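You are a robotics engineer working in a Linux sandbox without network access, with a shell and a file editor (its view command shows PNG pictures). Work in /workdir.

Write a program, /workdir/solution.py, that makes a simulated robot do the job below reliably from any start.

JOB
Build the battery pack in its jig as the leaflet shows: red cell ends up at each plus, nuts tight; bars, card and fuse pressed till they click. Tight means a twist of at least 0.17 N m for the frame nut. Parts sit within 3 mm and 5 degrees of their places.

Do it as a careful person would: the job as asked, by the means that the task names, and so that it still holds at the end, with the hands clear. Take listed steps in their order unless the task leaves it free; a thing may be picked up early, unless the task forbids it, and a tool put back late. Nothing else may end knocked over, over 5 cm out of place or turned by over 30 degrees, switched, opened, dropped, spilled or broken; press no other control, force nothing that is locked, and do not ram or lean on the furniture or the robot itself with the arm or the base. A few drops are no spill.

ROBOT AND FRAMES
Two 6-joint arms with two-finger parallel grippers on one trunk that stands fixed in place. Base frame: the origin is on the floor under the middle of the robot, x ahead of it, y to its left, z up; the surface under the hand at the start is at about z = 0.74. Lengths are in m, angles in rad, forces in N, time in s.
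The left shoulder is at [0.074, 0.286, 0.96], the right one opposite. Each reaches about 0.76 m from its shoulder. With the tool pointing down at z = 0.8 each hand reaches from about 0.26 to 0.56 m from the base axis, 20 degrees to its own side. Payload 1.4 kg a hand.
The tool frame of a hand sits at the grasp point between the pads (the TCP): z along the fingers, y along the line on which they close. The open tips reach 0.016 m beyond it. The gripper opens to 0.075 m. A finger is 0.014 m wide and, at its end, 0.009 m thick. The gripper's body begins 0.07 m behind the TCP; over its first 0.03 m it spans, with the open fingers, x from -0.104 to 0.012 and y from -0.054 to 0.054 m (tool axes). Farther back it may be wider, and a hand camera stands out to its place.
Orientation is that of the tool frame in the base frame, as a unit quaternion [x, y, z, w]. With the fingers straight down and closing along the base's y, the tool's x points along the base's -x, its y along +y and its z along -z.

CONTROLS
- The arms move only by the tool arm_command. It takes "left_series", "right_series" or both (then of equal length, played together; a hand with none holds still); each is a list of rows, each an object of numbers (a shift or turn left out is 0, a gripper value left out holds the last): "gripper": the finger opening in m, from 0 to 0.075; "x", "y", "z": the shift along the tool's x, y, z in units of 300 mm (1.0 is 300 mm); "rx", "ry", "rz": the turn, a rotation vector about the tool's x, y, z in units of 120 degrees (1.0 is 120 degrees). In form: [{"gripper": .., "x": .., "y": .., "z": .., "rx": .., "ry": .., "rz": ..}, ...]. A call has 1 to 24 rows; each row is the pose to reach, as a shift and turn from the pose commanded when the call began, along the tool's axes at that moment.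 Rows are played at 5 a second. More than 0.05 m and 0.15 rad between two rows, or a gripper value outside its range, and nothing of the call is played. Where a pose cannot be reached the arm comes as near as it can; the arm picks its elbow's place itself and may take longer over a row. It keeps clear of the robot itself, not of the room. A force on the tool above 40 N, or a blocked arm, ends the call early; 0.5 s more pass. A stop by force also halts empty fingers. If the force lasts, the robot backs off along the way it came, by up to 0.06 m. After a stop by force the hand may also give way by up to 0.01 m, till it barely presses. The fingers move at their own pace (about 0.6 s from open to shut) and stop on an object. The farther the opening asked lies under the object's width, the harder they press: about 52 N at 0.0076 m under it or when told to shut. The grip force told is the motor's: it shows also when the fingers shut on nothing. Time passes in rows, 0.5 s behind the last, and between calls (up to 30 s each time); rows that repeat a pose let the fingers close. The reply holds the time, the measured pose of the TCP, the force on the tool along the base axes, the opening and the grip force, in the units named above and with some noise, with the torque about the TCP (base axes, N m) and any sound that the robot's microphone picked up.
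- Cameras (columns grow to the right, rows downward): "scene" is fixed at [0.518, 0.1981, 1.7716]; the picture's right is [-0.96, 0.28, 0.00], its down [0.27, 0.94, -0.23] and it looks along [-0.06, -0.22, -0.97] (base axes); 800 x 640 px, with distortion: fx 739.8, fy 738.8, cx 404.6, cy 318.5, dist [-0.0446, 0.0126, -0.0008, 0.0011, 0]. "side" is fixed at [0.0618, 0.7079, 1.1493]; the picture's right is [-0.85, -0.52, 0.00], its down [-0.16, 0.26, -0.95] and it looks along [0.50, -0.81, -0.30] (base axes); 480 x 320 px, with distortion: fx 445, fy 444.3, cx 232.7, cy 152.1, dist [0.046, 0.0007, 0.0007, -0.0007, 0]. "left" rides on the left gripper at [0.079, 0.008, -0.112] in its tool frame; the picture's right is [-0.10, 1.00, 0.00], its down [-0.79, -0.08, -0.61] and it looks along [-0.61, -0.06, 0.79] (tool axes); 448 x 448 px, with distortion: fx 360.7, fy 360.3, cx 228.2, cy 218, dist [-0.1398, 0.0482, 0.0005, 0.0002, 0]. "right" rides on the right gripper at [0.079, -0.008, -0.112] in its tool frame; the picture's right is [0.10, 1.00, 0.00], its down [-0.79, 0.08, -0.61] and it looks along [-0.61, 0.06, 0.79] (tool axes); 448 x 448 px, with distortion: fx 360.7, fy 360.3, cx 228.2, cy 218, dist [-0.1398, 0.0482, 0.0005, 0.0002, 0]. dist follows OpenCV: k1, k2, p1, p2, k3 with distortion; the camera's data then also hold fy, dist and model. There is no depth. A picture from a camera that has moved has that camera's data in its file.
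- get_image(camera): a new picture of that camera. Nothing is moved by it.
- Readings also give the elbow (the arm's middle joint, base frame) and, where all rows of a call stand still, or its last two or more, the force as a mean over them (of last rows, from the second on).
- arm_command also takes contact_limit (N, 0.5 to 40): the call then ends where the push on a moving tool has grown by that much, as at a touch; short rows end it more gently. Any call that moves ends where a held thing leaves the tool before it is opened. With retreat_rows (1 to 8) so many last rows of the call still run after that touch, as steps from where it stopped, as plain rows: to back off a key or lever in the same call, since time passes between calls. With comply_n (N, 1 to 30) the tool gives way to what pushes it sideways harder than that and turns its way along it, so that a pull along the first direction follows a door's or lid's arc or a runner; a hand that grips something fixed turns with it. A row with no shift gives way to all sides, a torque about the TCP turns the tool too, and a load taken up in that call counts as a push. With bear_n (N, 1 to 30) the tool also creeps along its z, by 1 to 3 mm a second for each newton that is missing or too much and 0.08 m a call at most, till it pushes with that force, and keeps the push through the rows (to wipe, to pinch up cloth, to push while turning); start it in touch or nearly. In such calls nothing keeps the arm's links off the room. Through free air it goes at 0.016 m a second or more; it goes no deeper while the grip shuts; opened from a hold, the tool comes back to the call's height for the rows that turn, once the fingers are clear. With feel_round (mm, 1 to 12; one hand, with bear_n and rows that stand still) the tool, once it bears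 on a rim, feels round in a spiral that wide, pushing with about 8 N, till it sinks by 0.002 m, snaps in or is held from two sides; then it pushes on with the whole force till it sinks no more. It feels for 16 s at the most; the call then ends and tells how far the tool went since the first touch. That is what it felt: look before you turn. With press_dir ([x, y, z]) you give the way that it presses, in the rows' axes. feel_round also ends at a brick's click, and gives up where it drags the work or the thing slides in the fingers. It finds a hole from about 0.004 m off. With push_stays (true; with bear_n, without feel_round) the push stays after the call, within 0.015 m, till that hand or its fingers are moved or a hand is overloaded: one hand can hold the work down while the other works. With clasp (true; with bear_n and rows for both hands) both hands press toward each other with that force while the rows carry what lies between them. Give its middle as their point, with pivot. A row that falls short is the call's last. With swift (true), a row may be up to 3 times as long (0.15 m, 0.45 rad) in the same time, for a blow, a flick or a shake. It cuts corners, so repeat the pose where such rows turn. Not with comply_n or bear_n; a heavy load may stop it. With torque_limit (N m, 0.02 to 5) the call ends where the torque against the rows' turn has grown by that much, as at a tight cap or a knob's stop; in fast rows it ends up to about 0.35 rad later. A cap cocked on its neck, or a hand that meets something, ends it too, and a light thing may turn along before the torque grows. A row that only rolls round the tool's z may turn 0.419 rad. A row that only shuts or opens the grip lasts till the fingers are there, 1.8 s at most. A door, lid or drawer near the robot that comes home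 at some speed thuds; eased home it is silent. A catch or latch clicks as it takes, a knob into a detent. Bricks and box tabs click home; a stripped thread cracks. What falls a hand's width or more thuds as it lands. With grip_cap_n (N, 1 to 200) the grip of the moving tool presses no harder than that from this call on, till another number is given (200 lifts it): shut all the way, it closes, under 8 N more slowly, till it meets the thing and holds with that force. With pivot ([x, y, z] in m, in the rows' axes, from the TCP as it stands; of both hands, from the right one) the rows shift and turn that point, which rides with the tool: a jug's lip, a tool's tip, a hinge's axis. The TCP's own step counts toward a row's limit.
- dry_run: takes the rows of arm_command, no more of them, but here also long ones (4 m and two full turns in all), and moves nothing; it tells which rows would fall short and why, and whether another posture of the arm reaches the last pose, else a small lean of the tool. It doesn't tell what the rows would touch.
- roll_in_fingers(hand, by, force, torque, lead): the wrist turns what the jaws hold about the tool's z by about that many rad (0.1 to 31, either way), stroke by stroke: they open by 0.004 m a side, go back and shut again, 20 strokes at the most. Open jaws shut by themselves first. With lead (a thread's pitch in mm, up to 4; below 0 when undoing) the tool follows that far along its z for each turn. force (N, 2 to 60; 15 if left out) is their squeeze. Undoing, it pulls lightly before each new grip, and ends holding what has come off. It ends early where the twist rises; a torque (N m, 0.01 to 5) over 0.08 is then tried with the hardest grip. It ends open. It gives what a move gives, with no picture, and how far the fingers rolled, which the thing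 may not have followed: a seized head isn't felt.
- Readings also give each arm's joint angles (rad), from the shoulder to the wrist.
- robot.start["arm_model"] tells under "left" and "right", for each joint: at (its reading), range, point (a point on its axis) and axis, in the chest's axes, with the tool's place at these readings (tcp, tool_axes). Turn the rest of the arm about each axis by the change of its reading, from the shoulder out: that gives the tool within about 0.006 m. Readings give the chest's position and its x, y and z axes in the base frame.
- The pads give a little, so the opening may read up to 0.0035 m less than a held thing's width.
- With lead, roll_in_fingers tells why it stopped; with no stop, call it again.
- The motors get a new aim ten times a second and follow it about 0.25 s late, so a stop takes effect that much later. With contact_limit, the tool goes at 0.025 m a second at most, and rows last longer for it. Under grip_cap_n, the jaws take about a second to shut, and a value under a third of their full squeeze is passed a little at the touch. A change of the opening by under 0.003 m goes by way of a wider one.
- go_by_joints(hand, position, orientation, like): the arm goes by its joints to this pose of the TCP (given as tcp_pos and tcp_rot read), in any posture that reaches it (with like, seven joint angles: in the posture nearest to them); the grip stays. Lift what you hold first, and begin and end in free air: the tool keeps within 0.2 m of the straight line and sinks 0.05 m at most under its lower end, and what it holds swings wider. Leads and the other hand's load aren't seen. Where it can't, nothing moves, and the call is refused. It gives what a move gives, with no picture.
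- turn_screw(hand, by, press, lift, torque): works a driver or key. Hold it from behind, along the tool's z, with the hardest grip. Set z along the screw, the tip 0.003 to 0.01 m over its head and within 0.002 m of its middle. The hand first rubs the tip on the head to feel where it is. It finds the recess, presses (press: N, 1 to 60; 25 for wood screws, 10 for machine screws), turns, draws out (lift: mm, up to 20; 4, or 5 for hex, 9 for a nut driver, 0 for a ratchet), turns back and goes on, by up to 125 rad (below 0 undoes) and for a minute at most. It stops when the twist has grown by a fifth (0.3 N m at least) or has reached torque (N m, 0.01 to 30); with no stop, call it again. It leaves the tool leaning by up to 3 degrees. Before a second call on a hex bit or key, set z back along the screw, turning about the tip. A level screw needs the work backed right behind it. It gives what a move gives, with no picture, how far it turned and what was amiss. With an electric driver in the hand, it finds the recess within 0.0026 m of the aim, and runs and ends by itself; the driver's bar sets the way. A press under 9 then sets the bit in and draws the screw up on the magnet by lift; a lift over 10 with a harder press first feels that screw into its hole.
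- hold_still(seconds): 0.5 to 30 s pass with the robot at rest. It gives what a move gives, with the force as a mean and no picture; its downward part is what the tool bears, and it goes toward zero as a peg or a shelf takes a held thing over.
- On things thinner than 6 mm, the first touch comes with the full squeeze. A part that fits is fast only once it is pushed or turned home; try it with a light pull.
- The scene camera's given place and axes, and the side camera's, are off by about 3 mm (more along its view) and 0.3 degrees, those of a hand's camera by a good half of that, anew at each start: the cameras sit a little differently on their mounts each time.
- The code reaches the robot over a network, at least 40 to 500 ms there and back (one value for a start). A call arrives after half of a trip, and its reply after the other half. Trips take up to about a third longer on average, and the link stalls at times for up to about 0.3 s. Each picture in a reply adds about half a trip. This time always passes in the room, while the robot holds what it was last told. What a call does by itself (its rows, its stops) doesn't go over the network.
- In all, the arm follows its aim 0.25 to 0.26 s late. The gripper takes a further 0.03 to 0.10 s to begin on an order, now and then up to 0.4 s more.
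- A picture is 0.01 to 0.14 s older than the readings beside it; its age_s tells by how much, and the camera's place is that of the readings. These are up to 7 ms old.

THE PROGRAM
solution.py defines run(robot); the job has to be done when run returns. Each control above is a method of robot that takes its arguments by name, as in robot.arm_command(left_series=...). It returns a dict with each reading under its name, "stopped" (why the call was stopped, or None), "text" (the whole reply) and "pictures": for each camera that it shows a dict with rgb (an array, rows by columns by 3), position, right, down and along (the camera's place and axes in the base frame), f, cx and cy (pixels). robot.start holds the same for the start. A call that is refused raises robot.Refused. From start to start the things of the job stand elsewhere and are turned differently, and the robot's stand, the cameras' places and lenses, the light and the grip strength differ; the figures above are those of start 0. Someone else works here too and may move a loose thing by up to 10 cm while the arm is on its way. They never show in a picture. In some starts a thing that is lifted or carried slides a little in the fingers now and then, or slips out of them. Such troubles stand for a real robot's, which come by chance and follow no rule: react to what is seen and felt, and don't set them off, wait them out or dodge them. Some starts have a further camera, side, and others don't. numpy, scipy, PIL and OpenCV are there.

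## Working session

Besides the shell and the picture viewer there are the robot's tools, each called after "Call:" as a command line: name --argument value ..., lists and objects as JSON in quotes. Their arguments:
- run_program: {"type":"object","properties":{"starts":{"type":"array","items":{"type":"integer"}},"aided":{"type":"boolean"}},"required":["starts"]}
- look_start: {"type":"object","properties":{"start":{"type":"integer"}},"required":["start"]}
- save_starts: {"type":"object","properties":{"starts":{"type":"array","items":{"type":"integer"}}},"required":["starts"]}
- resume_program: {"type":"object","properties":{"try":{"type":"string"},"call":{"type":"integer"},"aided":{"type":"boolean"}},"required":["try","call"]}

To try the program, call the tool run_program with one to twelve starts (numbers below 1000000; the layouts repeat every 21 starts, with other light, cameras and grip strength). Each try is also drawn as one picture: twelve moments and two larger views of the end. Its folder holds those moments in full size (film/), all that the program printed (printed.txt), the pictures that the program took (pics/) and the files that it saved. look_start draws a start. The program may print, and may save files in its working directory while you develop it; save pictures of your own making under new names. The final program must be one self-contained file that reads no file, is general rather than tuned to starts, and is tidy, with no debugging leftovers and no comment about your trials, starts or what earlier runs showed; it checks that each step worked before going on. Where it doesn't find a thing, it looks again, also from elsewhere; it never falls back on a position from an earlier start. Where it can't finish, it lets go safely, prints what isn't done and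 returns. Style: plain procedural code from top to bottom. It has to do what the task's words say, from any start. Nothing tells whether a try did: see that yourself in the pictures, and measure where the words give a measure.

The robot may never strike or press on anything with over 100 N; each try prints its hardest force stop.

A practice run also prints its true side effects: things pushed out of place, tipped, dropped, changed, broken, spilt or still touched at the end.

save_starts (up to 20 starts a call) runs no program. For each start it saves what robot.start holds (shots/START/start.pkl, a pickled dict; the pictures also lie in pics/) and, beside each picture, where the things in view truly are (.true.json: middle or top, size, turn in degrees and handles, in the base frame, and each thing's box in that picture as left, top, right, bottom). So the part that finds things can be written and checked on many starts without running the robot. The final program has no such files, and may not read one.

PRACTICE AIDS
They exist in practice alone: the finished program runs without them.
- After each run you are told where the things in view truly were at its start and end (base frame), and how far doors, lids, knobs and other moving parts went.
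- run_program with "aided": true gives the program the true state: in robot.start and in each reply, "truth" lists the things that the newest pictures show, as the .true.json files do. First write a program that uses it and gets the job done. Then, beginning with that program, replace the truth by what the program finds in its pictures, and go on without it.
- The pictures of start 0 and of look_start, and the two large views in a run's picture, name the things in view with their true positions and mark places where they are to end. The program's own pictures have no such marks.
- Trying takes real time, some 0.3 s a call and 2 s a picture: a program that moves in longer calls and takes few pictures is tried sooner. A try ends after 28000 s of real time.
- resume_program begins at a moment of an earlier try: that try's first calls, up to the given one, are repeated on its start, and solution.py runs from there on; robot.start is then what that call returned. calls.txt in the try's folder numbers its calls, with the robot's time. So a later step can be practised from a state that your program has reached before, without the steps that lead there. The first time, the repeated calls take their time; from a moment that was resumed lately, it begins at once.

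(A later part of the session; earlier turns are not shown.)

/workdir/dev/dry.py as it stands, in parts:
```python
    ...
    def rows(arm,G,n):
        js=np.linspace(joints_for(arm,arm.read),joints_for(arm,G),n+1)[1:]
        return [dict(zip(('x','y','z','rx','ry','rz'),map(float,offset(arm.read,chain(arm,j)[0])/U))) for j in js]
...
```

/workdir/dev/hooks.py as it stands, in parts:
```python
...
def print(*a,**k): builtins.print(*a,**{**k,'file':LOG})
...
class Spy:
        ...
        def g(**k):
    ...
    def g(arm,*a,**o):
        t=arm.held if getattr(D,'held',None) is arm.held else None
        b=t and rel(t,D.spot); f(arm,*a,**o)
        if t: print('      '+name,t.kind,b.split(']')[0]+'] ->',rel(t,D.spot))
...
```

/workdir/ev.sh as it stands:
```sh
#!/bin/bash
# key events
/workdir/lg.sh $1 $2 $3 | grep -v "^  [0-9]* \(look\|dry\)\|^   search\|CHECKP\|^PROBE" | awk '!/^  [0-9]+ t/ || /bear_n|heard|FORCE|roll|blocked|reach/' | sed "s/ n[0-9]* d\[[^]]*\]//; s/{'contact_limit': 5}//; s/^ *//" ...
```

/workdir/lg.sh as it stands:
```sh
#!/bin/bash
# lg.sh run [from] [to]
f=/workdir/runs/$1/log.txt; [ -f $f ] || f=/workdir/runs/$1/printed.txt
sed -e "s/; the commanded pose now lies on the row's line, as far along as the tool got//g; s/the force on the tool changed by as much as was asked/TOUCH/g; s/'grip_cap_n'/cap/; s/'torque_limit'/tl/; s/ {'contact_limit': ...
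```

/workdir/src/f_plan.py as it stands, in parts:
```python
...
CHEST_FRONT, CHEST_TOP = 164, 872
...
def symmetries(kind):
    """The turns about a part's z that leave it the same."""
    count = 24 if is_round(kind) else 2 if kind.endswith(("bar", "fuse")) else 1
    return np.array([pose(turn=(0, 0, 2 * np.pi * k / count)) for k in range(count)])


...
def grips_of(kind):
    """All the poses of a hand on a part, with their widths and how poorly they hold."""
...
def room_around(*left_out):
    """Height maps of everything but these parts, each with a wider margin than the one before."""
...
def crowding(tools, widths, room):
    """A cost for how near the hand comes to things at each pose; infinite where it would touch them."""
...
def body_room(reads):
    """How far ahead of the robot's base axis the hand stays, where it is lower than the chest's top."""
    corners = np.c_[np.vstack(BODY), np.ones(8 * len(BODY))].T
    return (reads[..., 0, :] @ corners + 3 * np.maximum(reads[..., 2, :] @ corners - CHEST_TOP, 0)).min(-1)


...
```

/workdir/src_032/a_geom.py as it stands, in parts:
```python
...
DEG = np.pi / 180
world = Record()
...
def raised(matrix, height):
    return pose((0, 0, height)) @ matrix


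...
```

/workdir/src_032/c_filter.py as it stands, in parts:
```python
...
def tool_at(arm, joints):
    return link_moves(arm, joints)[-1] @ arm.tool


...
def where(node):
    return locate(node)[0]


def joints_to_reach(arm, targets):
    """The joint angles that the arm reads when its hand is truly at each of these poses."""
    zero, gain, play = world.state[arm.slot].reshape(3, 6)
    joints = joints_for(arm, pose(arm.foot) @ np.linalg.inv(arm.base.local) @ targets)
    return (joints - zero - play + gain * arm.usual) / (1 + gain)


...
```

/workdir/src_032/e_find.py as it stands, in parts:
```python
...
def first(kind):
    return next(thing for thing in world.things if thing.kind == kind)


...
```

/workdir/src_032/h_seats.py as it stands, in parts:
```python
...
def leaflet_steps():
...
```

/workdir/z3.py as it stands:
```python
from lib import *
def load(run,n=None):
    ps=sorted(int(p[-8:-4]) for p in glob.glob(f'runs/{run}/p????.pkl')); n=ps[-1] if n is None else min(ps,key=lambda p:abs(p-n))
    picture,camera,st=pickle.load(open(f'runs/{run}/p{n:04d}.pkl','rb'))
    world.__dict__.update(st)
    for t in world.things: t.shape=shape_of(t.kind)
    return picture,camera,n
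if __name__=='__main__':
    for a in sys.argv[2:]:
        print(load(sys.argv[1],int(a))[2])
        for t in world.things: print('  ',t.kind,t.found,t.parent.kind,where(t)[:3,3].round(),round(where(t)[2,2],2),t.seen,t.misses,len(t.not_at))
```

View /workdir/v/a.png

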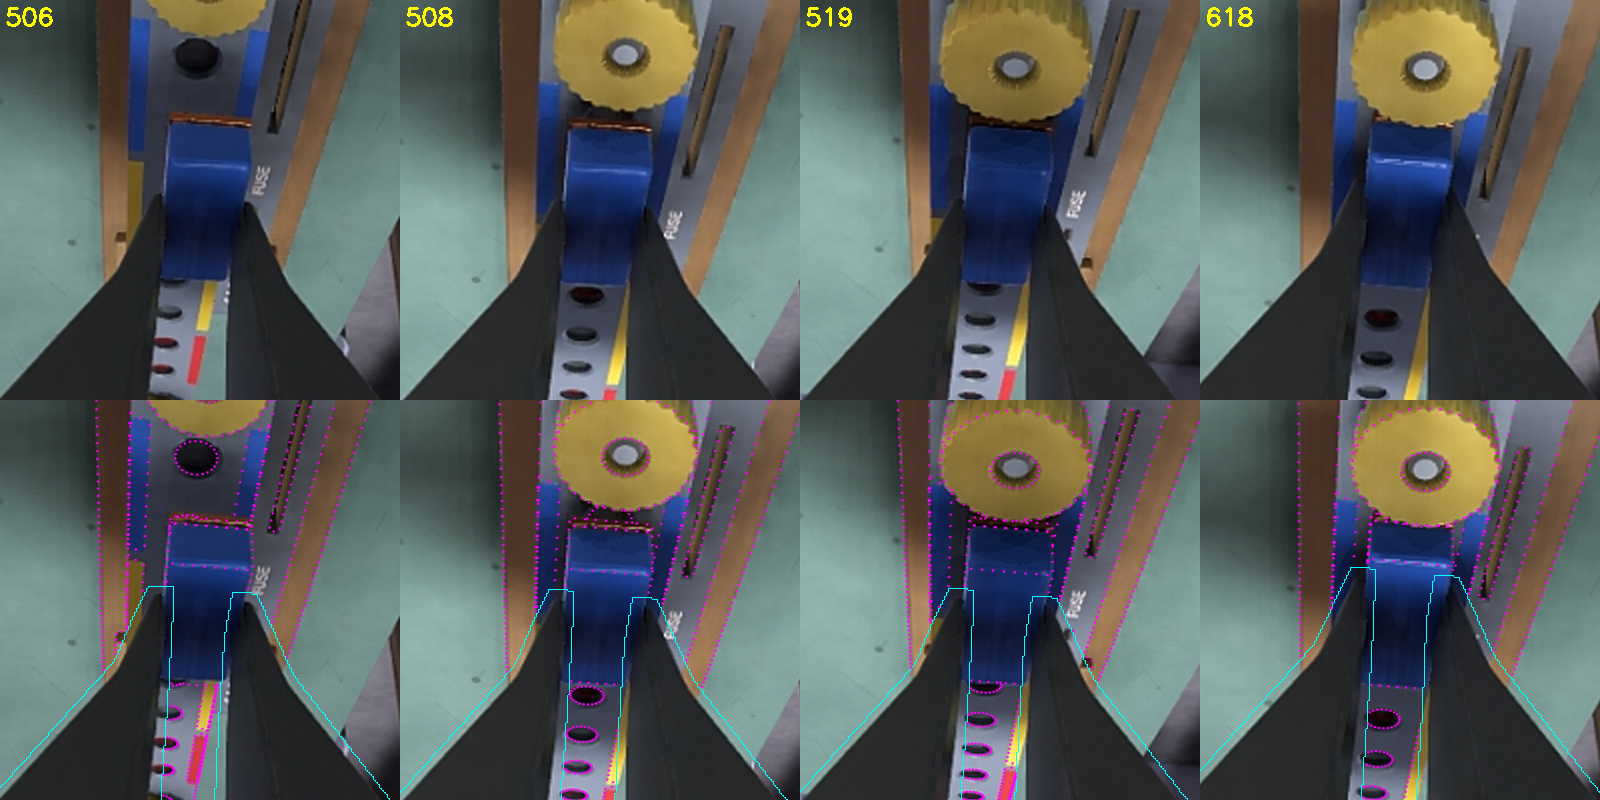

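```bash
cd /workdir; for r in $(ls runs | grep "^031"); do W=140 ./ev.sh $r | awk -v r=$r '/^PICK/ {on=($0 ~ /to holder lean -?0\.[1-9].* fuse/); if(on) print r, $0; next} on && /^(lower|bear_down|THUMB|SEAT|TROUBLE|in\?)|snap|bear_n.: 25/ {print "    " $0}' | head -18; done | cut -c1-135 | head -70; tail -qn1 runs/031*/log.txt | cut -c1-120;  cat src/a_geom.py | sed -n 1,81p | grep -n "def " ; sed -n 1,200p src/c_filter.py | grep -n "FINGER\|BODY\|TIP" ; grep -n -A12 "^FINGER_BLOCKS\|^FINGER_OUTLINE\|^BODY" src/*.py | cut -c1-170 | head -30
```

```text
031_start245 PICK w9 to holder lean 0.28 fuse right at[444.9 -423.4 743.1] cost 47.9 legs 1 pitch 5/5 pad[0.0 0 26.0]
    lower fuse [0.6 -3.0 15.8] -> [1.5 -2.6 13.5][-5.9 -10.3 0.7]
    bear_down fuse [1.5 -2.6 13.5] -> [3.8 -2.6 13.5][-7.1 -10.8 0.6]
    lower fuse [-2.0 -5.5 13.3] -> [-0.7 -4.8 12.5][-1.2 -10.2 -0.3]
    lower fuse [-2.2 2.4 15.2] -> [-1.3 3.2 11.9][0.1 -10.5 -0.1]
    bear_down fuse [-1.3 3.2 11.9] -> [1.1 2.8 11.9][1.1 -11.2 -0.5]
    lower fuse [1.7 0.2 12.4] -> [2.0 0 11.8][-0.1 -10.8 0.1]
    lower fuse [-0.3 -1.6 16.2] -> [0.0 -2.4 12.2][-5.5 -10.8 0.3]
    bear_down fuse [0.0 -2.4 12.2] -> [-0.2 -0.9 12.2][-6.2 -10.9 0.7]
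    lower fuse [0.8 -1.6 11.6] -> [1.7 -1.8 11.9][-0.7 -10.8 -0.3]
    lower fuse [-1.1 -2.8 15.5] -> [-0.4 -2.9 12.3][-6.1 -10.5 0.2]
    bear_down fuse [-0.4 -2.9 12.3] -> [-0.6 1.0 10.6][-6.6 -10.7 0.7]
    lower fuse [0.9 0.4 8.8] -> [0.3 1.2 7.2][0.2 -10.4 0]
    in? True fuse out 7.8 [-0.2 1.0 7.2][0.0 -10.3 -0.1]
    in? True fuse out 7.4 [-0.8 0.8 7.0][-0.3 -4.7 0.2]
    THUMB fuse left z [-0. -0. -1.] x [ 0.98  0.17 -0.  ]
    292 t538 l got[0.6 1.5 -9.3] F[-4.7 0.5 24.3] gap0.0 {'bear_n': 25}  heard: snap
    SEAT fuse 285 real 1016
031_start260 PICK w9 to holder lean -0.28 fuse right at[459.0 -413.8 742.0] cost 48.5 legs 1 pitch 5/5 pad[0.0 0 29.0]
    lower fuse [0.8 -2.5 16.3] -> [1.1 -1.6 11.5][-5.4 -10.7 0.5]
    bear_down fuse [1.1 -1.6 11.5] -> [1.9 1.7 12.4][-5.8 -10.8 0.8]
    lower fuse [2.7 2.9 11.3] -> [2.6 3.2 11.0][0.4 -11.0 -0.3]
    lower fuse [-2.3 2.8 16.0] -> [-2.2 2.4 10.2][0 -10.6 -0.2]
    bear_down fuse [-2.2 2.4 10.2] -> [-0.3 2.3 6.7][0.9 -11.0 -0.4]
    lower fuse [0.5 1.8 6.9] -> [0.2 2.1 6.8][0.9 -10.2 -0.1]
    TROUBLE the right hand is held up
    lower fuse [-1.6 -3.0 15.8] -> [-1.5 -2.3 8.3][-6.0 -0.3 -0.2]
    bear_down fuse [-1.5 -2.3 8.3] -> [-0.3 -0.3 4.6][-6.6 -0.6 0.2]
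    lower fuse [-0.4 0.7 5.1] -> [-0.6 0.9 2.8][0.0 0.1 -0.2]
    in? True fuse out 2.7 [-0.1 1.1 2.6][-0.1 0 -0.3]
031_start260 PICK w9 to holder lean -0.28 fuse right at[460.6 -413.4 741.6] cost 48.2 legs 1 pitch 5/5 pad[0.0 0 29.0]
    lower fuse [-1.2 -3.0 15.7] -> [-0.7 -2.8 12.2][-6.1 -10.4 0.4]
    bear_down fuse [-0.7 -2.8 12.2] -> [-0.4 0 12.4][-6.5 -10.5 0.7]
    lower fuse [0.8 -0.8 11.9] -> [1.7 -1.0 12.0][-0.6 -10.9 -0.6]
    in? False fuse out 11.8 [1.0 -2.0 11.0][-0.7 -10.6 -0.6]
    lower fuse [0.9 -2.0 16.5] -> [0.9 -3.8 12.2][-6.0 -10.4 0.5]
031_start266 PICK w9 to holder lean 0.28 fuse right at[454.8 -412.0 746.8] cost 48.3 legs 1 pitch 5/5 pad[0.0 0 29.0]
    TROUBLE the right arm was stopped: FORCE 42 N
    TROUBLE the right arm was stopped: FORCE 41 N
    TROUBLE the right arm was stopped: FORCE 41 N
031_start266 PICK w9 to holder lean -0.28 fuse right at[455.4 -411.6 746.5] cost 48.7 legs 1 pitch 5/5 pad[0.0 0 29.0]
    TROUBLE the right arm was stopped: FORCE 50 N
    TROUBLE the right arm was stopped: FORCE 48 N
    TROUBLE the right arm was stopped: FORCE 48 N
031_start266 PICK w9 to holder lean 0.28 fuse right at[455.1 -411.8 746.5] cost 51.4 legs 1 pitch 20/20 pad[0.0 0 26.0]
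    TROUBLE the right arm was stopped: FORCE 55 N
    TROUBLE the right arm was stopped: FORCE 52 N
    TROUBLE the right arm was stopped: FORCE 47 N
031_start266 PICK w9 to holder lean 0.28 fuse right at[455.7 -411.6 746.5] cost 51.8 legs 1 pitch -5/-5 pad[0.0 0 26.0]
    TROUBLE the right arm was stopped: FORCE 49 N
    TROUBLE the right arm was stopped: FORCE 56 N
    TROUBLE the right arm was stopped: FORCE 42 N
031_start266 PICK w9 to holder lean -0.28 fuse right at[456.1 -411.6 746.7] cost 52.5 legs 1 pitch 20/20 pad[0.0 0 26.0]
    TROUBLE the right arm was stopped: FORCE 59 N
031_start281 PICK w9 to holder lean -0.28 fuse right at[443.4 -437.6 742.4] cost 51.1 legs 1 pitch 10/9 pad[0.0 0 26.0]
    lower fuse [0.0 -2.5 16.0] -> [-0.2 -2.4 8.9][-5.9 -10.1 0.8]
    bear_down fuse [-0.2 -2.4 8.9] -> [-1.0 -1.8 8.6][-6.6 -10.3 0.7]
    lower fuse [0.3 -2.9 7.9] -> [0.3 -2.7 7.9][-0.7 -10.3 -0.1]
    lower fuse [-2.0 2.4 15.7] -> [-2.0 2.1 12.9][-0.1 -10.6 -0.2]
    bear_down fuse [-2.0 2.1 12.9] -> [-1.5 1.0 13.3][0.5 -10.9 -0.1]
    lower fuse [-0.8 0.5 13.3] -> [-0.8 0.5 13.0][0.3 -10.0 -0.3]
    lower fuse [-0.5 -2.3 16.4] -> [0.3 -1.9 15.3][-5.5 -10.9 0.4]
    bear_down fuse [0.3 -1.9 15.3] -> [1.3 0.5 15.0][-6.1 -11.1 0.5]
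    lower fuse [1.8 -0.5 14.8] -> [2.7 -0.6 14.4][-0.3 -11.0 -0.2]
    lower fuse [-0.9 -2.9 16.3] -> [0.2 -2.7 15.8][-6.0 -10.5 0.6]
    bear_down fuse [0.2 -2.7 15.8] -> [1.3 -2.1 16.0][-6.7 -11.1 0.7]
    lower fuse [0.6 -1.1 15.5] -> [1.6 -1.7 14.6][-0.6 -10.4 -0.1]
    in? False fuse out 15.8 [1.0 0.9 15.1][-0.5 -10.2 0]
    lower fuse [0.9 -2.5 18.1] -> [1.3 -1.8 15.6][-5.6 -10.8 0.9]
    bear_down fuse [1.3 -1.8 15.6] -> [1.7 -0.8 11.7][-6.3 -11.4 0.4]
hold 106, card 72, fuse 187 real 808
hold 217, CAP real 1504
hold 117, card 610, CAP real 1505
hold 105, CAP real 1503
hold 157, card 287, fuse 231 real 1164
hold 139, card 218, fuse 492 real 1421
hold 145, CAP real 1501
hold 111, card 148, fuse 285 real 1025
hold 118, card 214, CAP real 1502
hold 120, card 136, fuse FAILED real 1152
hold 148, card 250, CAP real 1501
hold 115, card 149, fuse 310 real 1076
28:def pose(at=(0, 0, 0), turn=(0, 0, 0)):
35:def pose_of_axes(axes, at):
42:def moved(matrix, step):
46:def offset(a, b):
52:def apply(matrix, points):
56:def adjoint(matrix):
62:def raised(matrix, height):
66:def pointing_down(at, yaw=0.0, pitch=0.0):
70:def length(vectors):
74:def lattice(*axes):
78:def evenly(low, high, step):
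5:FINGER = [(-4.6, 2.5, 15.3), (-17.8, 5.2, 0.7), (-29, 7.4, -12.3), (-55, 18.7, -39.5), (-94, 25, -55), (-94, 28, -63)]
6:FINGER_OUTLINE = np.array([(-41.1, 1.7, -25.2), (-17.8, 0.1, 0.7), (-4.6, 0.1, 15.2), (5.3, 0.2, 15.4),
9:TIP = 16
10:FINGER_BLOCKS = [((-7, 7), 9, (5, TIP)), ((-31, 7), 9, (-11, 5)), ((-49, 12), 17.5, (-32.5, -11)),
13:BODY = [lattice((-102, 10), (-54, 54), (-100, -68)), lattice((-84, -10), (-33, 33), (-205, -100)),
21:        cuts = [lattice((x, 6.4), side * (gap / 2 + np.array([0, thick])), [z]) for x, thick, z in FINGER]
23:    return blocks + [lattice((-98, 8), (-54, 54), (-100, -63))] + BODY[1:]
src/c_filter.py:6:FINGER_OUTLINE = np.array([(-41.1, 1.7, -25.2), (-17.8, 0.1, 0.7), (-4.6, 0.1, 15.2), (5.3, 0.2, 15.4),
src/c_filter.py-7-                           (6.5, 2.4, 14.8), (6.1, 3.7, 9.5), (6.3, 7.4, -12.3), (6.5, 18.7, -39.5)])
src/c_filter.py-8-# A finger as it touches things: a stack of blocks, each from which x to which, how thick, and from which z to which.
src/c_filter.py-9-TIP = 16
src/c_filter.py:10:FINGER_BLOCKS = [((-7, 7), 9, (5, TIP)), ((-31, 7), 9, (-11, 5)), ((-49, 12), 17.5, (-32.5, -11)),
src/c_filter.py-11-                 ((-78, 12), 22, (-46.5, -32.5)), ((-104, 12), 28, (-70, -46.5))]
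src/c_filter.py-12-# The hand's body, motor, boom and camera, each as eight corners.
src/c_filter.py:13:BODY = [lattice((-102, 10), (-54, 54), (-100, -68)), lattice((-84, -10), (-33, 33), (-205, -100)),
src/c_filter.py-14-        lattice((-10, 79), (-14, 14), (-129, -115)), apply(pose((79, 0, -112), (0, -0.66, 0)), lattice((-12, 12), (-21, 21), (-23, 0)))]
src/c_filter.py-15-
src/c_filter.py-16-
src/c_filter.py-17-def hand_blocks(gap):
src/c_filter.py-18-    """The pieces of a hand as it looks, each as eight corners in the tool frame."""
src/c_filter.py-19-    blocks = []
src/c_filter.py-20-    for side in BOTH:
src/c_filter.py-21-        cuts = [lattice((x, 6.4), side * (gap / 2 + np.array([0, thick])), [z]) for x, thick, z in FINGER]
src/c_filter.py-22-        blocks += [np.vstack(pair) for pair in zip(cuts, cuts[1:])]
src/c_filter.py-23-    return blocks + [lattice((-98, 8), (-54, 54), (-100, -63))] + BODY[1:]
src/c_filter.py-24-
src/c_filter.py-25-
```

```bash
cd /workdir; export OMP_NUM_THREADS=1; cat > z4.py <<'E'
from z3 import *
pit=lambda M:round(np.arctan2(-M[2,0],-M[2,2])/DEG)
yaw=lambda M:round(np.arctan2(M[0,1],M[1,1])/-DEG)
for run,n in (('032_start302',805),('031_start245',280),('031_start281',60),('031_start287',300)):
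    load(run,n)
    for a in world.arms: a.failures=[]
    print(run,where(first('holder'))[:3,3],(world.arms[0].limits/DEG).round().tolist())
    for kind in 'card','fuse':
        t=first(kind); s=[s for s in leaflet_steps() if s.kind==kind][0]; room=room_around(t); g=grips_of(kind); w=g.widths.max()
        P=raised(where(first('holder'))@s.local,4)
        tools=((P@symmetries(kind))[:,None]@g.tools).reshape(-1,4,4); ws=np.resize(g.widths,len(tools)); tools=tools[(ws==w)&(tools[:,2,2]<-0.5)]
        cr=crowding(tools,np.full(len(tools),w),room)
        for a in world.arms:
            j=joints_to_reach(a,tools); slack=np.minimum(j-a.limits[0],a.limits[1]-j); br=body_room(tool_at(a,j))-CHEST_FRONT; rows={}
            for i in np.flatnonzero(np.isfinite(cr)):
                key=(abs(yaw(tools[i]))>90,pit(tools[i])); v=(min(slack[i].min()/DEG,br[i]/3),f"p{key[1]} j{slack[i].min(0)/DEG:.0f}({slack[i].argmin()+1}) b{br[i]:.0f} c{cr[i]:.0f}")
                rows[key]=max(rows.get(key,v),v)
            for back in (False,True): print(' ',kind,a.name,'back' if back else 'fwd ',' | '.join(rows[k][1] for k in sorted(rows) if k[0]==back and rows[k][0]>-14))
E
python z4.py
```

```text
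032_start302 [ 317.04 -114.84  747.43] [[-148.0, -88.0, 2.0, -88.0, 2.0, -118.0], [173.0, 118.0, 175.0, 88.0, 178.0, 118.0]]
  card left fwd  p40 j48(4) b-34 c4 | p45 j46(5) b-35 c4 | p50 j41(5) b-33 c4 | p55 j36(5) b-32 c4
  card left back p-45 j14(6) b-11 c4 | p-40 j14(6) b-10 c4 | p-35 j13(6) b-8 c4 | p-30 j12(6) b-4 c1 | p-25 j12(6) b0 c1 | p-20 j11(6) b6 c1 | p-15 j9(6) b23 c4 | p-10 j8(6) b25 c4 | p-5 j7(6) b25 c1 | p0 j6(6) b27 c0 | p5 j4(6) b46 c1 | p10 j3(6) b78 c4 | p15 j-4(4) b126 c4
  card right fwd  p40 j17(3) b-34 c4 | p45 j14(3) b-36 c4 | p50 j10(3) b-34 c4 | p55 j7(3) b-32 c4
  card right back p-45 j-11(6) b-33 c0 | p-40 j-10(6) b-20 c0 | p-35 j-11(6) b-18 c0 | p-30 j-13(6) b-15 c0
  fuse left fwd  p40 j52(5) b-34 c4 | p45 j47(5) b-35 c4 | p50 j42(5) b-34 c4 | p55 j37(5) b-32 c4
  fuse left back p-45 j11(6) b-32 c4 | p-40 j10(6) b-10 c4 | p-35 j10(6) b-8 c1 | p-30 j9(6) b-4 c1 | p-25 j8(6) b2 c4 | p-20 j7(6) b8 c4 | p-15 j5(6) b14 c4 | p-10 j5(6) b17 c0 | p-5 j4(6) b20 c0 | p0 j2(6) b26 c1 | p5 j-0(6) b37 c1 | p10 j-2(6) b68 c4
  fuse right fwd  p40 j33(3) b-35 c4 | p45 j31(3) b-36 c4 | p50 j28(3) b-35 c4 | p55 j26(3) b-33 c4
  fuse right back p-40 j-0(6) b-11 c4 | p-35 j-1(6) b-9 c1 | p-30 j-2(6) b-5 c1 | p-25 j-2(6) b-7 c0 | p-20 j-3(6) b-6 c0 | p-15 j-5(6) b1 c0 | p-10 j-7(6) b13 c0 | p-5 j-9(6) b19 c0 | p0 j-11(6) b25 c1 | p5 j-14(6) b33 c1
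031_start245 [ 315.24 -141.44  749.72] [[-148.0, -88.0, 2.0, -88.0, 2.0, -118.0], [173.0, 118.0, 175.0, 88.0, 178.0, 118.0]]
  card left fwd  p-35 j-14(4) b103 c4 | p-30 j-10(4) b104 c4 | p-25 j-8(4) b106 c4 | p-20 j-5(4) b107 c4 | p-15 j-3(4) b108 c4 | p-10 j-1(4) b108 c1 | p-5 j2(4) b117 c4 | p0 j4(4) b112 c4 | p5 j6(4) b88 c1 | p10 j13(4) b53 c1 | p15 j18(4) b54 c0 | p20 j24(4) b23 c0 | p25 j31(4) b-4 c0 | p30 j36(4) b-10 c0 | p35 j41(4) b-14 c0 | p40 j45(4) b-18 c0 | p45 j45(5) b-20 c0 | p50 j40(5) b-21 c0 | p55 j35(5) b-23 c0
  card left back p-45 j6(6) b-23 c0 | p-40 j6(6) b-7 c0 | p-35 j6(6) b-5 c0 | p-30 j5(6) b-2 c0 | p-25 j5(6) b2 c0 | p-20 j4(6) b8 c0 | p-15 j4(6) b13 c0 | p-10 j3(6) b13 c0 | p-5 j2(6) b18 c0 | p0 j0(6) b25 c0 | p5 j-2(6) b33 c0 | p10 j-4(6) b65 c1 | p15 j-6(6) b88 c1 | p20 j-8(6) b108 c1 | p25 j-10(6) b125 c4 | p30 j-13(6) b138 c4
  card right fwd  p-40 j7(4) b172 c4 | p-35 j13(4) b166 c4 | p-30 j20(4) b159 c4 | p-25 j25(4) b153 c4 | p-20 j31(4) b146 c4 | p-15 j36(4) b139 c4 | p-10 j42(4) b132 c1 | p-5 j46(4) b138 c4 | p0 j50(4) b137 c1 | p5 j51(3) b126 c1 | p10 j47(3) b97 c1 | p15 j42(3) b59 c0 | p20 j37(3) b23 c0 | p25 j32(3) b-4 c1 | p30 j27(3) b-10 c0 | p35 j23(3) b-14 c0 | p40 j19(3) b-18 c0 | p45 j15(3) b-20 c0 | p50 j11(3) b-21 c0 | p55 j8(3) b-22 c0
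  card right back p-45 j-12(6) b-35 c0 | p-40 j-10(6) b-18 c0 | p-35 j-11(6) b-16 c0 | p-30 j-12(6) b-13 c0
  fuse left fwd  p-30 j-13(4) b141 c1 | p-25 j-10(4) b143 c1 | p-20 j-1(4) b143 c1 | p-15 j10(4) b136 c1 | p-10 j17(4) b129 c1 | p-5 j24(4) b123 c1 | p0 j29(4) b116 c1 | p5 j33(4) b100 c1 | p10 j37(4) b77 c1 | p15 j42(4) b40 c1 | p20 j47(4) b19 c1 | p25 j51(4) b-3 c0 | p30 j56(4) b-9 c0 | p35 j56(5) b-13 c0 | p40 j51(5) b-17 c0 | p45 j46(5) b-19 c0 | p50 j41(5) b-20 c0 | p55 j36(5) b-22 c0
  fuse left back p-40 j3(6) b-6 c0 | p-35 j2(6) b-4 c0 | p-30 j2(6) b-1 c0 | p-25 j1(6) b3 c0 | p-20 j1(6) b4 c0 | p-15 j0(6) b2 c0 | p-10 j-1(6) b13 c0 | p-5 j-2(6) b18 c0 | p0 j-4(6) b24 c0 | p5 j-6(6) b31 c0 | p10 j-8(6) b62 c0 | p15 j-10(6) b93 c1 | p20 j-13(6) b122 c1
  fuse right fwd  p-40 j2(4) b172 c1 | p-35 j8(4) b166 c1 | p-30 j15(4) b159 c1 | p-25 j21(4) b153 c1 | p-20 j27(4) b146 c1 | p-15 j32(4) b139 c1 | p-10 j38(4) b132 c1 | p-5 j43(4) b128 c1 | p0 j47(4) b134 c1 | p5 j51(4) b114 c1 | p10 j57(4) b78 c1 | p15 j55(3) b40 c1 | p20 j50(3) b18 c1 | p25 j46(3) b-2 c1 | p30 j42(3) b-8 c0 | p35 j38(3) b-13 c0 | p40 j35(3) b-16 c0 | p45 j32(3) b-19 c0 | p50 j29(3) b-19 c0 | p55 j26(3) b-21 c0
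  fuse right back p-40 j-1(6) b-3 c1 | p-35 j-1(6) b-3 c0 | p-30 j-1(6) b-2 c0 | p-25 j-2(6) b-4 c0 | p-20 j-2(6) b-3 c0 | p-15 j-4(6) b3 c0 | p-10 j-6(6) b16 c0 | p-5 j-8(6) b21 c0 | p0 j-10(6) b27 c0 | p5 j-13(6) b41 c0
031_start281 [ 313.1  -155.05  747.55] [[-148.0, -88.0, 2.0, -88.0, 2.0, -118.0], [173.0, 118.0, 175.0, 88.0, 178.0, 118.0]]
  card left fwd  p-35 j-14(4) b110 c4 | p-30 j-10(4) b112 c4 | p-25 j-7(4) b114 c4 | p-20 j-5(4) b115 c4 | p-15 j-3(4) b115 c4 | p-10 j-0(4) b115 c1 | p-5 j2(4) b125 c4 | p0 j4(4) b124 c4 | p5 j6(4) b115 c1 | p10 j19(4) b72 c1 | p15 j23(4) b72 c0 | p20 j28(4) b40 c0 | p25 j34(4) b13 c0 | p30 j39(4) b-10 c0 | p35 j43(4) b-15 c0 | p40 j48(4) b-19 c0 | p45 j47(5) b-22 c0 | p50 j42(5) b-23 c0 | p55 j37(5) b-24 c0 | p60 j32(5) b-25 c0
  card left back p-45 j13(6) b-6 c0 | p-40 j13(6) b-5 c0 | p-35 j12(6) b-3 c0 | p-30 j12(6) b1 c0 | p-25 j11(6) b5 c0 | p-20 j10(6) b11 c0 | p-15 j9(6) b25 c0 | p-10 j8(6) b26 c0 | p-5 j7(6) b22 c0 | p0 j6(6) b28 c0 | p5 j4(6) b48 c0 | p10 j2(6) b80 c1 | p15 j-4(4) b111 c1 | p20 j-7(4) b129 c4 | p25 j-9(4) b145 c4 | p30 j-12(4) b158 c4
  card right fwd  p-40 j7(4) b169 c4 | p-35 j14(4) b164 c4 | p-30 j20(4) b157 c4 | p-25 j26(4) b151 c4 | p-20 j31(4) b145 c4 | p-15 j37(4) b138 c4 | p-10 j42(4) b132 c1 | p-5 j46(4) b139 c4 | p0 j50(4) b135 c1 | p5 j51(3) b126 c1 | p10 j47(3) b104 c1 | p15 j42(3) b68 c0 | p20 j37(3) b30 c0 | p25 j33(3) b3 c0 | p30 j28(3) b-10 c0 | p35 j24(3) b-15 c0 | p40 j20(3) b-19 c0 | p45 j16(3) b-21 c0 | p50 j12(3) b-23 c0 | p55 j8(3) b-23 c0 | p60 j5(3) b-24 c0
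  card right back p-45 j-9(6) b-23 c0 | p-40 j-10(6) b-19 c0 | p-35 j-11(6) b-17 c0 | p-30 j-13(6) b-13 c0
  fuse left fwd  p-30 j-12(4) b149 c1 | p-25 j-10(4) b151 c1 | p-20 j5(4) b146 c1 | p-15 j13(4) b140 c1 | p-10 j20(4) b133 c1 | p-5 j26(4) b126 c1 | p0 j31(4) b120 c1 | p5 j36(4) b112 c1 | p10 j39(4) b91 c1 | p15 j44(4) b54 c1 | p20 j49(4) b23 c1 | p25 j53(4) b-3 c0 | p30 j57(4) b-10 c0 | p35 j58(5) b-15 c0 | p40 j53(5) b-18 c0 | p45 j48(5) b-21 c0 | p50 j43(5) b-22 c0 | p55 j38(5) b-23 c0 | p60 j33(5) b-24 c0
  fuse left back p-45 j9(6) b-22 c0 | p-40 j9(6) b-4 c0 | p-35 j9(6) b-2 c0 | p-30 j8(6) b1 c0 | p-25 j7(6) b6 c0 | p-20 j6(6) b12 c0 | p-15 j5(6) b16 c0 | p-10 j5(6) b15 c0 | p-5 j3(6) b21 c0 | p0 j2(6) b27 c0 | p5 j-0(6) b42 c0 | p10 j-3(6) b73 c0 | p15 j-5(6) b103 c1 | p20 j-7(6) b132 c1 | p25 j-10(6) b158 c1 | p30 j-13(6) b176 c1
  fuse right fwd  p-40 j3(4) b170 c1 | p-35 j9(4) b164 c1 | p-30 j15(4) b158 c1 | p-25 j21(4) b152 c1 | p-20 j27(4) b145 c1 | p-15 j33(4) b139 c1 | p-10 j38(4) b132 c1 | p-5 j43(4) b130 c1 | p0 j46(4) b134 c1 | p5 j51(4) b123 c1 | p10 j57(4) b88 c1 | p15 j55(3) b51 c1 | p20 j51(3) b24 c1 | p25 j46(3) b-3 c0 | p30 j43(3) b-9 c0 | p35 j39(3) b-14 c0 | p40 j35(3) b-18 c0 | p45 j32(3) b-20 c0 | p50 j29(3) b-21 c0 | p55 j26(3) b-22 c0 | p60 j24(3) b-23 c0
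  fuse right back p-45 j-1(6) b-25 c0 | p-40 j-2(6) b-4 c0 | p-35 j-2(6) b-4 c0 | p-30 j-2(6) b-5 c0 | p-25 j-2(6) b-6 c0 | p-20 j-3(6) b-3 c0 | p-15 j-5(6) b3 c0 | p-10 j-7(6) b16 c0 | p-5 j-9(6) b21 c0 | p0 j-12(6) b27 c0
031_start287 [ 317.94 -128.71  750.43] [[-148.0, -88.0, 2.0, -88.0, 2.0, -118.0], [173.0, 118.0, 175.0, 88.0, 178.0, 118.0]]
  card left fwd  p-30 j-12(4) b103 c1 | p-25 j-9(4) b105 c4 | p-20 j-7(4) b105 c4 | p-15 j-4(4) b106 c4 | p-10 j-2(4) b106 c1 | p-5 j0(4) b115 c4 | p0 j2(4) b115 c4 | p5 j4(4) b105 c1 | p10 j6(4) b79 c1 | p15 j15(4) b54 c0 | p20 j20(4) b41 c0 | p25 j27(4) b11 c0 | p30 j32(4) b-10 c0 | p35 j38(4) b-14 c0 | p40 j42(4) b-18 c0 | p45 j44(5) b-20 c0 | p50 j39(5) b-21 c0 | p55 j34(5) b-23 c0 | p60 j29(5) b-23 c0
  card left back p-45 j7(6) b-10 c0 | p-40 j7(6) b-6 c0 | p-35 j6(6) b-4 c0 | p-30 j6(6) b-1 c0 | p-25 j5(6) b3 c0 | p-20 j4(6) b8 c0 | p-15 j4(6) b13 c0 | p-10 j4(6) b14 c0 | p-5 j2(6) b19 c0 | p0 j1(6) b25 c0 | p5 j-1(6) b50 c0 | p10 j-3(4) b80 c1 | p15 j-6(4) b102 c1 | p20 j-8(4) b122 c1 | p25 j-11(4) b139 c4 | p30 j-14(4) b150 c4
  card right fwd  p-35 j12(4) b169 c4 | p-30 j18(4) b162 c1 | p-25 j25(4) b156 c4 | p-20 j30(4) b149 c4 | p-15 j36(4) b142 c4 | p-10 j42(4) b135 c1 | p-5 j46(4) b138 c4 | p0 j50(4) b138 c1 | p5 j52(3) b129 c1 | p10 j47(3) b101 c1 | p15 j42(3) b63 c0 | p20 j37(3) b25 c0 | p25 j33(3) b-2 c0 | p30 j28(3) b-7 c0 | p35 j23(3) b-12 c0 | p40 j19(3) b-16 c0 | p45 j15(3) b-18 c0 | p50 j11(3) b-19 c0 | p55 j8(3) b-20 c0 | p60 j5(3) b-21 c0
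  card right back p-45 j-11(6) b-34 c0 | p-40 j-11(6) b-15 c0 | p-35 j-12(6) b-13 c0 | p-30 j-14(6) b-10 c0
  fuse left fwd  p-25 j-11(4) b141 c4 | p-20 j-9(4) b143 c4 | p-15 j5(4) b138 c4 | p-10 j13(4) b131 c1 | p-5 j20(4) b124 c4 | p0 j26(4) b117 c4 | p5 j31(4) b104 c1 | p10 j34(4) b95 c1 | p15 j39(4) b57 c1 | p20 j44(4) b24 c1 | p25 j49(4) b-3 c0 | p30 j53(4) b-9 c0 | p35 j55(5) b-13 c0 | p40 j51(5) b-17 c0 | p45 j46(5) b-19 c0 | p50 j41(5) b-20 c0 | p55 j36(5) b-21 c0 | p60 j31(5) b-22 c0
  fuse left back p-45 j3(6) b-30 c0 | p-40 j3(6) b-5 c0 | p-35 j3(6) b-3 c0 | p-30 j2(6) b0 c0 | p-25 j2(6) b4 c0 | p-20 j1(6) b5 c0 | p-15 j1(6) b3 c0 | p-10 j-0(6) b14 c0 | p-5 j-2(6) b19 c0 | p0 j-3(6) b25 c0 | p5 j-5(6) b43 c0 | p10 j-7(6) b76 c1 | p15 j-9(6) b108 c1 | p20 j-12(6) b139 c1
  fuse right fwd  p-35 j7(4) b167 c4 | p-30 j14(4) b161 c4 | p-25 j20(4) b154 c4 | p-20 j26(4) b148 c4 | p-15 j32(4) b141 c4 | p-10 j37(4) b134 c1 | p-5 j43(4) b130 c1 | p0 j46(4) b136 c4 | p5 j52(4) b124 c1 | p10 j57(4) b87 c1 | p15 j55(3) b50 c1 | p20 j50(3) b25 c1 | p25 j46(3) b-1 c0 | p30 j42(3) b-7 c0 | p35 j38(3) b-12 c0 | p40 j34(3) b-15 c0 | p45 j31(3) b-18 c0 | p50 j28(3) b-19 c0 | p55 j25(3) b-20 c0 | p60 j23(3) b-20 c0
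  fuse right back p-45 j-2(6) b-34 c0 | p-40 j-1(6) b-4 c0 | p-35 j-1(6) b-4 c0 | p-30 j-2(6) b-4 c0 | p-25 j-2(6) b-5 c0 | p-20 j-3(6) b-2 c0 | p-15 j-5(6) b5 c0 | p-10 j-7(6) b17 c0 | p-5 j-9(6) b23 c0 | p0 j-11(6) b29 c0 | p5 j-14(6) b39 c0
```

```bash
cd /workdir; for r in 294 295 297 299 300 301 303 304 305; do echo == $r; W=150 ./ev.sh 032_start$r | grep "^TROUBLE\|^LOSE\|^SEAT\|^DRAG\|^FETCH\|^THUMB\|^PUT\|EXCEP\|reach\|FORCE" | awk '/^SEAT/ {if (buf!="") print buf " => " $2 " " $3; buf=""; next} {sub(/^TROUBLE the /,"!"); gsub(/\.[0-9]/,""); buf=buf " | " substr($0,1,70)}' | cut -c1-900; done
```

```text
== 294
 | DRAG True frame left [639 101 740] shift [-128 0 0] z [ 0  -02 -07] x  | DRAG True frame left [628 95 755] shift [23 -0 0] z [ 0  -02 -07] x [- | DRAG True frame left [627 101 740] shift [-128 0 0] z [ 07 -07 -07] x  => fram 142
 | !red bar does not go into its place | PUT red bar [520 -80 740] => red 285
== 295
 | !plus cell slipped out of the fingers | LOSE plus cell [424 -87 845] => plus 97
 | PUT plus cell [363 -243 752] | PUT plus cell [380 -200 743] => plus 100
 | !nut is not fast in its place => nut 329
 | FETCH red bar 02 | PUT red bar [380 260 742] => red 70
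 | PUT fuse [312 -166 747] | 774 t1344 r got[-0 -0 -8] F[-0 -0 2] gap27 {'bear_n': 20, 'feel_round' => fuse 80
== 297
 | THUMB plus cell left z [-0. -0. -1.] x [ 07  04 -0.  ] => plus 70
 | !nut is not fast in its place => nut 309
 | !nut is not fast in its place | !nut is not fast in its place => nut 529
 | PUT fuse [393 147 745] | 881 t1663 l got[-2 -1 -9] F[-0 2 7] gap27 {'bear_n': 20, 'feel_round': => fuse 104
== 299
 | PUT frame [500 60 734] | LOSE frame [499 60 734] | !frame is not where it was => fram 138
 | FETCH yellow bar 02 | PUT yellow bar [420 -320 734] => yell 62
 | 649 t1225 r got[6 0 -11] F[-0 -3 3] gap58 {'bear_n': 20, 'feel_round': => card 48
 | 706 t1332 r got[-6 2 -7] F[13 0 1] gap27 {'bear_n': 20, 'feel_round':  | THUMB fuse left z [ 04  06 -04] x [03 06 04] | !fuse is not fast in its place | THUMB fuse right z [ 04 -06 -04] x [ 03 -06  04] => fuse 180
== 300
 | DRAG True frame left [606 19 742] shift [-106 64 0] z [ 02 -06 -07] x  => fram 88
 | PUT blue bar [360 -400 743] => blue 64
 | 614 t1174 r got[-2 0 -8] F[-2 -3 11] gap27 {'bear_n': 20, 'feel_round' => fuse 57
== 301
 | FETCH frame 02 | PUT frame [520 140 741] => fram 76
 | !nut is not fast in its place => nut 351
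== 303
 | !left hand is held up | PUT red bar [460 160 740] => red 174
 | PUT fuse [309 -169 744] | 701 t1302 r got[-2 -0 -10] F[-2 -0 11] gap27 {'bear_n': 20, 'feel_roun => fuse 96
== 304
 | !nut is not fast in its place => nut 372
 | PUT fuse [327 173 745] | 649 t1433 l got[0 1 -7] F[-1 -0 2] gap27 {'bear_n': 20, 'feel_round':  => fuse 102
== 305
 | FETCH frame 02 | LOSE frame [610 141 742] | !frame is not where it was => fram 108
 | 628 t1289 r got[3 -2 -2] F[-2 -3 5] gap58 {'bear_n': 20, 'feel_round': => card 54
 | PUT fuse [440 -224 746] | 673 t1387 r got[-0 -0 -3] F[-6 -1 7] gap27 {'bear_n': 20, 'feel_round' | THUMB fuse right z [ 07 -0.   -04] x [-04  0.   -07] | !fuse is not fast in its place | THUMB fuse right z [ 04 -06 -04] x [ 03 -06  04] => fuse 164
```

```bash
cd /workdir; W=140 ./ev.sh 032_start294 | sed -n '/SEAT yell/,/SEAT red/p' | grep -v "^AIM\|^CLEAR\|^[0-9]* t" | head -24;  W=140 ./ev.sh 032_start303 | sed -n '/SEAT yell/,/SEAT red/p' | grep -v "^AIM\|^CLEAR\|^[0-9]* t" | head -20; for r in 299 305; do W=150 ./ev.sh 032_start$r | sed -n '/SEAT card/,$p' | tail -16 | head -15; done
```

```text
SEAT yell 37 real 2040
PICK w16 to holder lean 0.00 red bar right at[345.6 -90.6 740.8] cost 0.7 legs 1 pitch 25/25 pad[0.0 0 15.0]
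SLID red bar 1.4
lower red bar [0.3 0.2 6.6] -> [0.1 0.3 4.9][-0.2 -0.3 0.2]
bear_down red bar [0.1 0.3 4.9] -> [1.4 1.0 5.4][2.6 -2.1 0.5]
in? False red bar out 7.3 [0.3 0.1 6.1][2.4 -2.2 0.6]
lower red bar [0.3 0.4 9.4] -> [1.0 0 5.1][0.1 -0.3 -0.1]
bear_down red bar [1.0 0 5.1] -> [0.8 1.4 5.4][2.2 -1.5 0]
in? False red bar out 7.0 [0.0 0.9 6.1][2.1 -1.7 0.1]
lower red bar [-1.8 -0.8 8.0] -> [-1.0 0.7 5.6][-0.1 -0.1 0]
bear_down red bar [-1.0 0.7 5.6] -> [1.7 0.4 6.2][2.2 -2.2 -0.6]
SLID red bar 1.4
in? False red bar out 7.5 [-0.2 0.5 6.5][1.8 -2.2 -0.4]
lower red bar [2.1 0.1 9.3] -> [2.1 0.9 5.9][-0.3 -0.2 0.4]
bear_down red bar [2.1 0.9 5.9] -> [6.2 4.4 8.5][2.6 -1.4 0.6]
in? False red bar out 9.8 [5.7 3.7 8.7][2.5 -1.3 0.4]
lower red bar [-0.3 0.5 10.2] -> [1.2 0.9 6.0][-0.1 0 -0.1]
bear_down red bar [1.2 0.9 6.0] -> [0.2 1.2 6.0][2.0 -1.9 0.1]
in? False red bar out 7.4 [-0.5 1.2 6.5][2.0 -1.9 0.2]
lower red bar [0.8 -1.8 11.3] -> [2.2 -0.7 5.7][0.0 -0.4 0.1]
bear_down red bar [2.2 -0.7 5.7] -> [13.4 6.6 9.9][3.4 -3.9 0.9]
in? False red bar out 11.6 [12.1 6.2 10.0][3.4 -4.3 0.8]
TROUBLE the red bar does not go into its place
PUT red bar [520.0 -80.0 740.9]
SEAT yell 49 real 1715
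PICK w16 to holder lean 0.00 red bar left at[420.6 313.0 740.1] cost 0.1 legs 1 pitch 10/10 pad[0.0 0 15.0]
SLID red bar 6.0
lower red bar [-0.3 0 6.3] -> [-0.5 -0.4 6.2][-0.1 -0.3 -0.4]
bear_down red bar [-0.5 -0.4 6.2] -> [-0.5 0.6 6.7][-0.4 -1.0 -0.3]
in? False red bar out 7.0 [-1.0 0 6.7][-0.6 -0.9 0]
lower red bar [0.3 0 8.8] -> [1.0 -0.7 6.5][0 -0.3 0]
bear_down red bar [1.0 -0.7 6.5] -> [1.0 -0.7 7.1][0.8 -1.4 0.3]
in? False red bar out 7.3 [0.6 -0.6 6.9][0.6 -1.5 0.1]
SLID red bar 1.4
lower red bar [-1.4 -0.5 8.6] -> [-1.4 -0.9 8.4][-0.1 0.3 0.1]
bear_down red bar [-1.4 -0.9 8.4] -> [-0.8 -1.9 9.1][-0.3 -1.0 -0.1]
in? False red bar out 8.6 [-1.3 -0.6 8.3][-0.4 -1.0 0.2]
TROUBLE the left hand is held up
PUT red bar [460.0 160.0 740.3]
lower red bar [0.5 0.3 11.0] -> [0.1 0.9 3.7][0.2 -0.1 0.4]
PICK w16 to holder lean 0.00 red bar left at[461.6 160.8 740.5] cost 0.3 legs 1 pitch 5/5 pad[0.0 0 15.0]
SLID red bar 1.4
lower red bar [-0.1 0.3 6.2] -> [0.1 0.5 2.0][-0.3 -0.3 -0.1]
in? True red bar out 2.5 [-0.2 0.5 2.0][-1.3 -0.3 0]
AIM [-1.2 0] 11.2
lower fuse [-1.3 0.5 13.7] -> [0.6 0.5 7.5][0.6 -0.5 -0.5]
in? True fuse out 8.6 [0.5 0.2 8.4][0.5 -0.6 -0.5]
706 t1332 r got[-6.4 2.4 -7.2] F[13.4 0.2 1.5] gap27.5 {'bear_n': 20, 'feel_round': 3}  right hand out of reach, approached as far as t
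bear_down fuse [0.5 0.2 8.4] -> [-1.1 2.7 2.8][3.5 -5.6 -0.9]
in? True fuse out 5.7 [-0.7 -0.1 5.1][2.5 0.1 0.3]
THUMB fuse left z [ 0.34  0.06 -0.94] x [0.93 0.16 0.34]
726 t1368 l got[13.0 -0.2 -8.4] F[-13.6 1.6 26.5] gap0.2 {'bear_n': 25} 
TROUBLE the fuse is not fast in its place
CLEAR HANDS
in? True fuse out 6.2 [0.4 -0.3 5.2][3.4 -1.6 -0.4]
THUMB fuse right z [ 0.34 -0.06 -0.94] x [ 0.93 -0.16  0.34]
744 t1404 r got[4.3 -0.5 -5.5] F[-17.4 -0.5 27.8] gap0.1 {'bear_n': 25}  heard: snap
SEAT fuse 180 real 2369
The battery pack is built.
AIM [-1.2 0] 11.2
lower fuse [-1.0 0.3 13.3] -> [1.2 -0.4 8.8][-0.9 -1.4 0]
in? True fuse out 8.4 [-0.8 0.2 8.0][-1.2 -1.3 0.1]
673 t1387 r got[-0.6 -0.2 -3.2] F[-6.4 -1.2 7.3] gap27.7 {'bear_n': 20, 'feel_round': 3}  right hand out of reach, approached as far as
bear_down fuse [-0.8 0.2 8.0] -> [1.2 -0.7 6.7][-1.0 -3.7 -0.2]
in? True fuse out 4.8 [-0.8 0.4 4.8][0 1.0 0.3]
THUMB fuse right z [ 0.77 -0.   -0.64] x [-0.64  0.   -0.77]
691 t1420 r got[17.6 4.7 -10.2] F[-15.0 -4.6 26.1] gap0.2 {'bear_n': 25} 
TROUBLE the fuse is not fast in its place
CLEAR HANDS
in? True fuse out 3.9 [-0.4 -0.1 2.7][-4.2 -2.1 0.8]
THUMB fuse right z [ 0.34 -0.06 -0.94] x [ 0.93 -0.16  0.34]
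708 t1452 r got[12.6 -1.0 -11.5] F[-9.8 -3.9 27.3] gap0.2 {'bear_n': 25}  heard: snap
SEAT fuse 164 real 2432
The battery pack is built.
```

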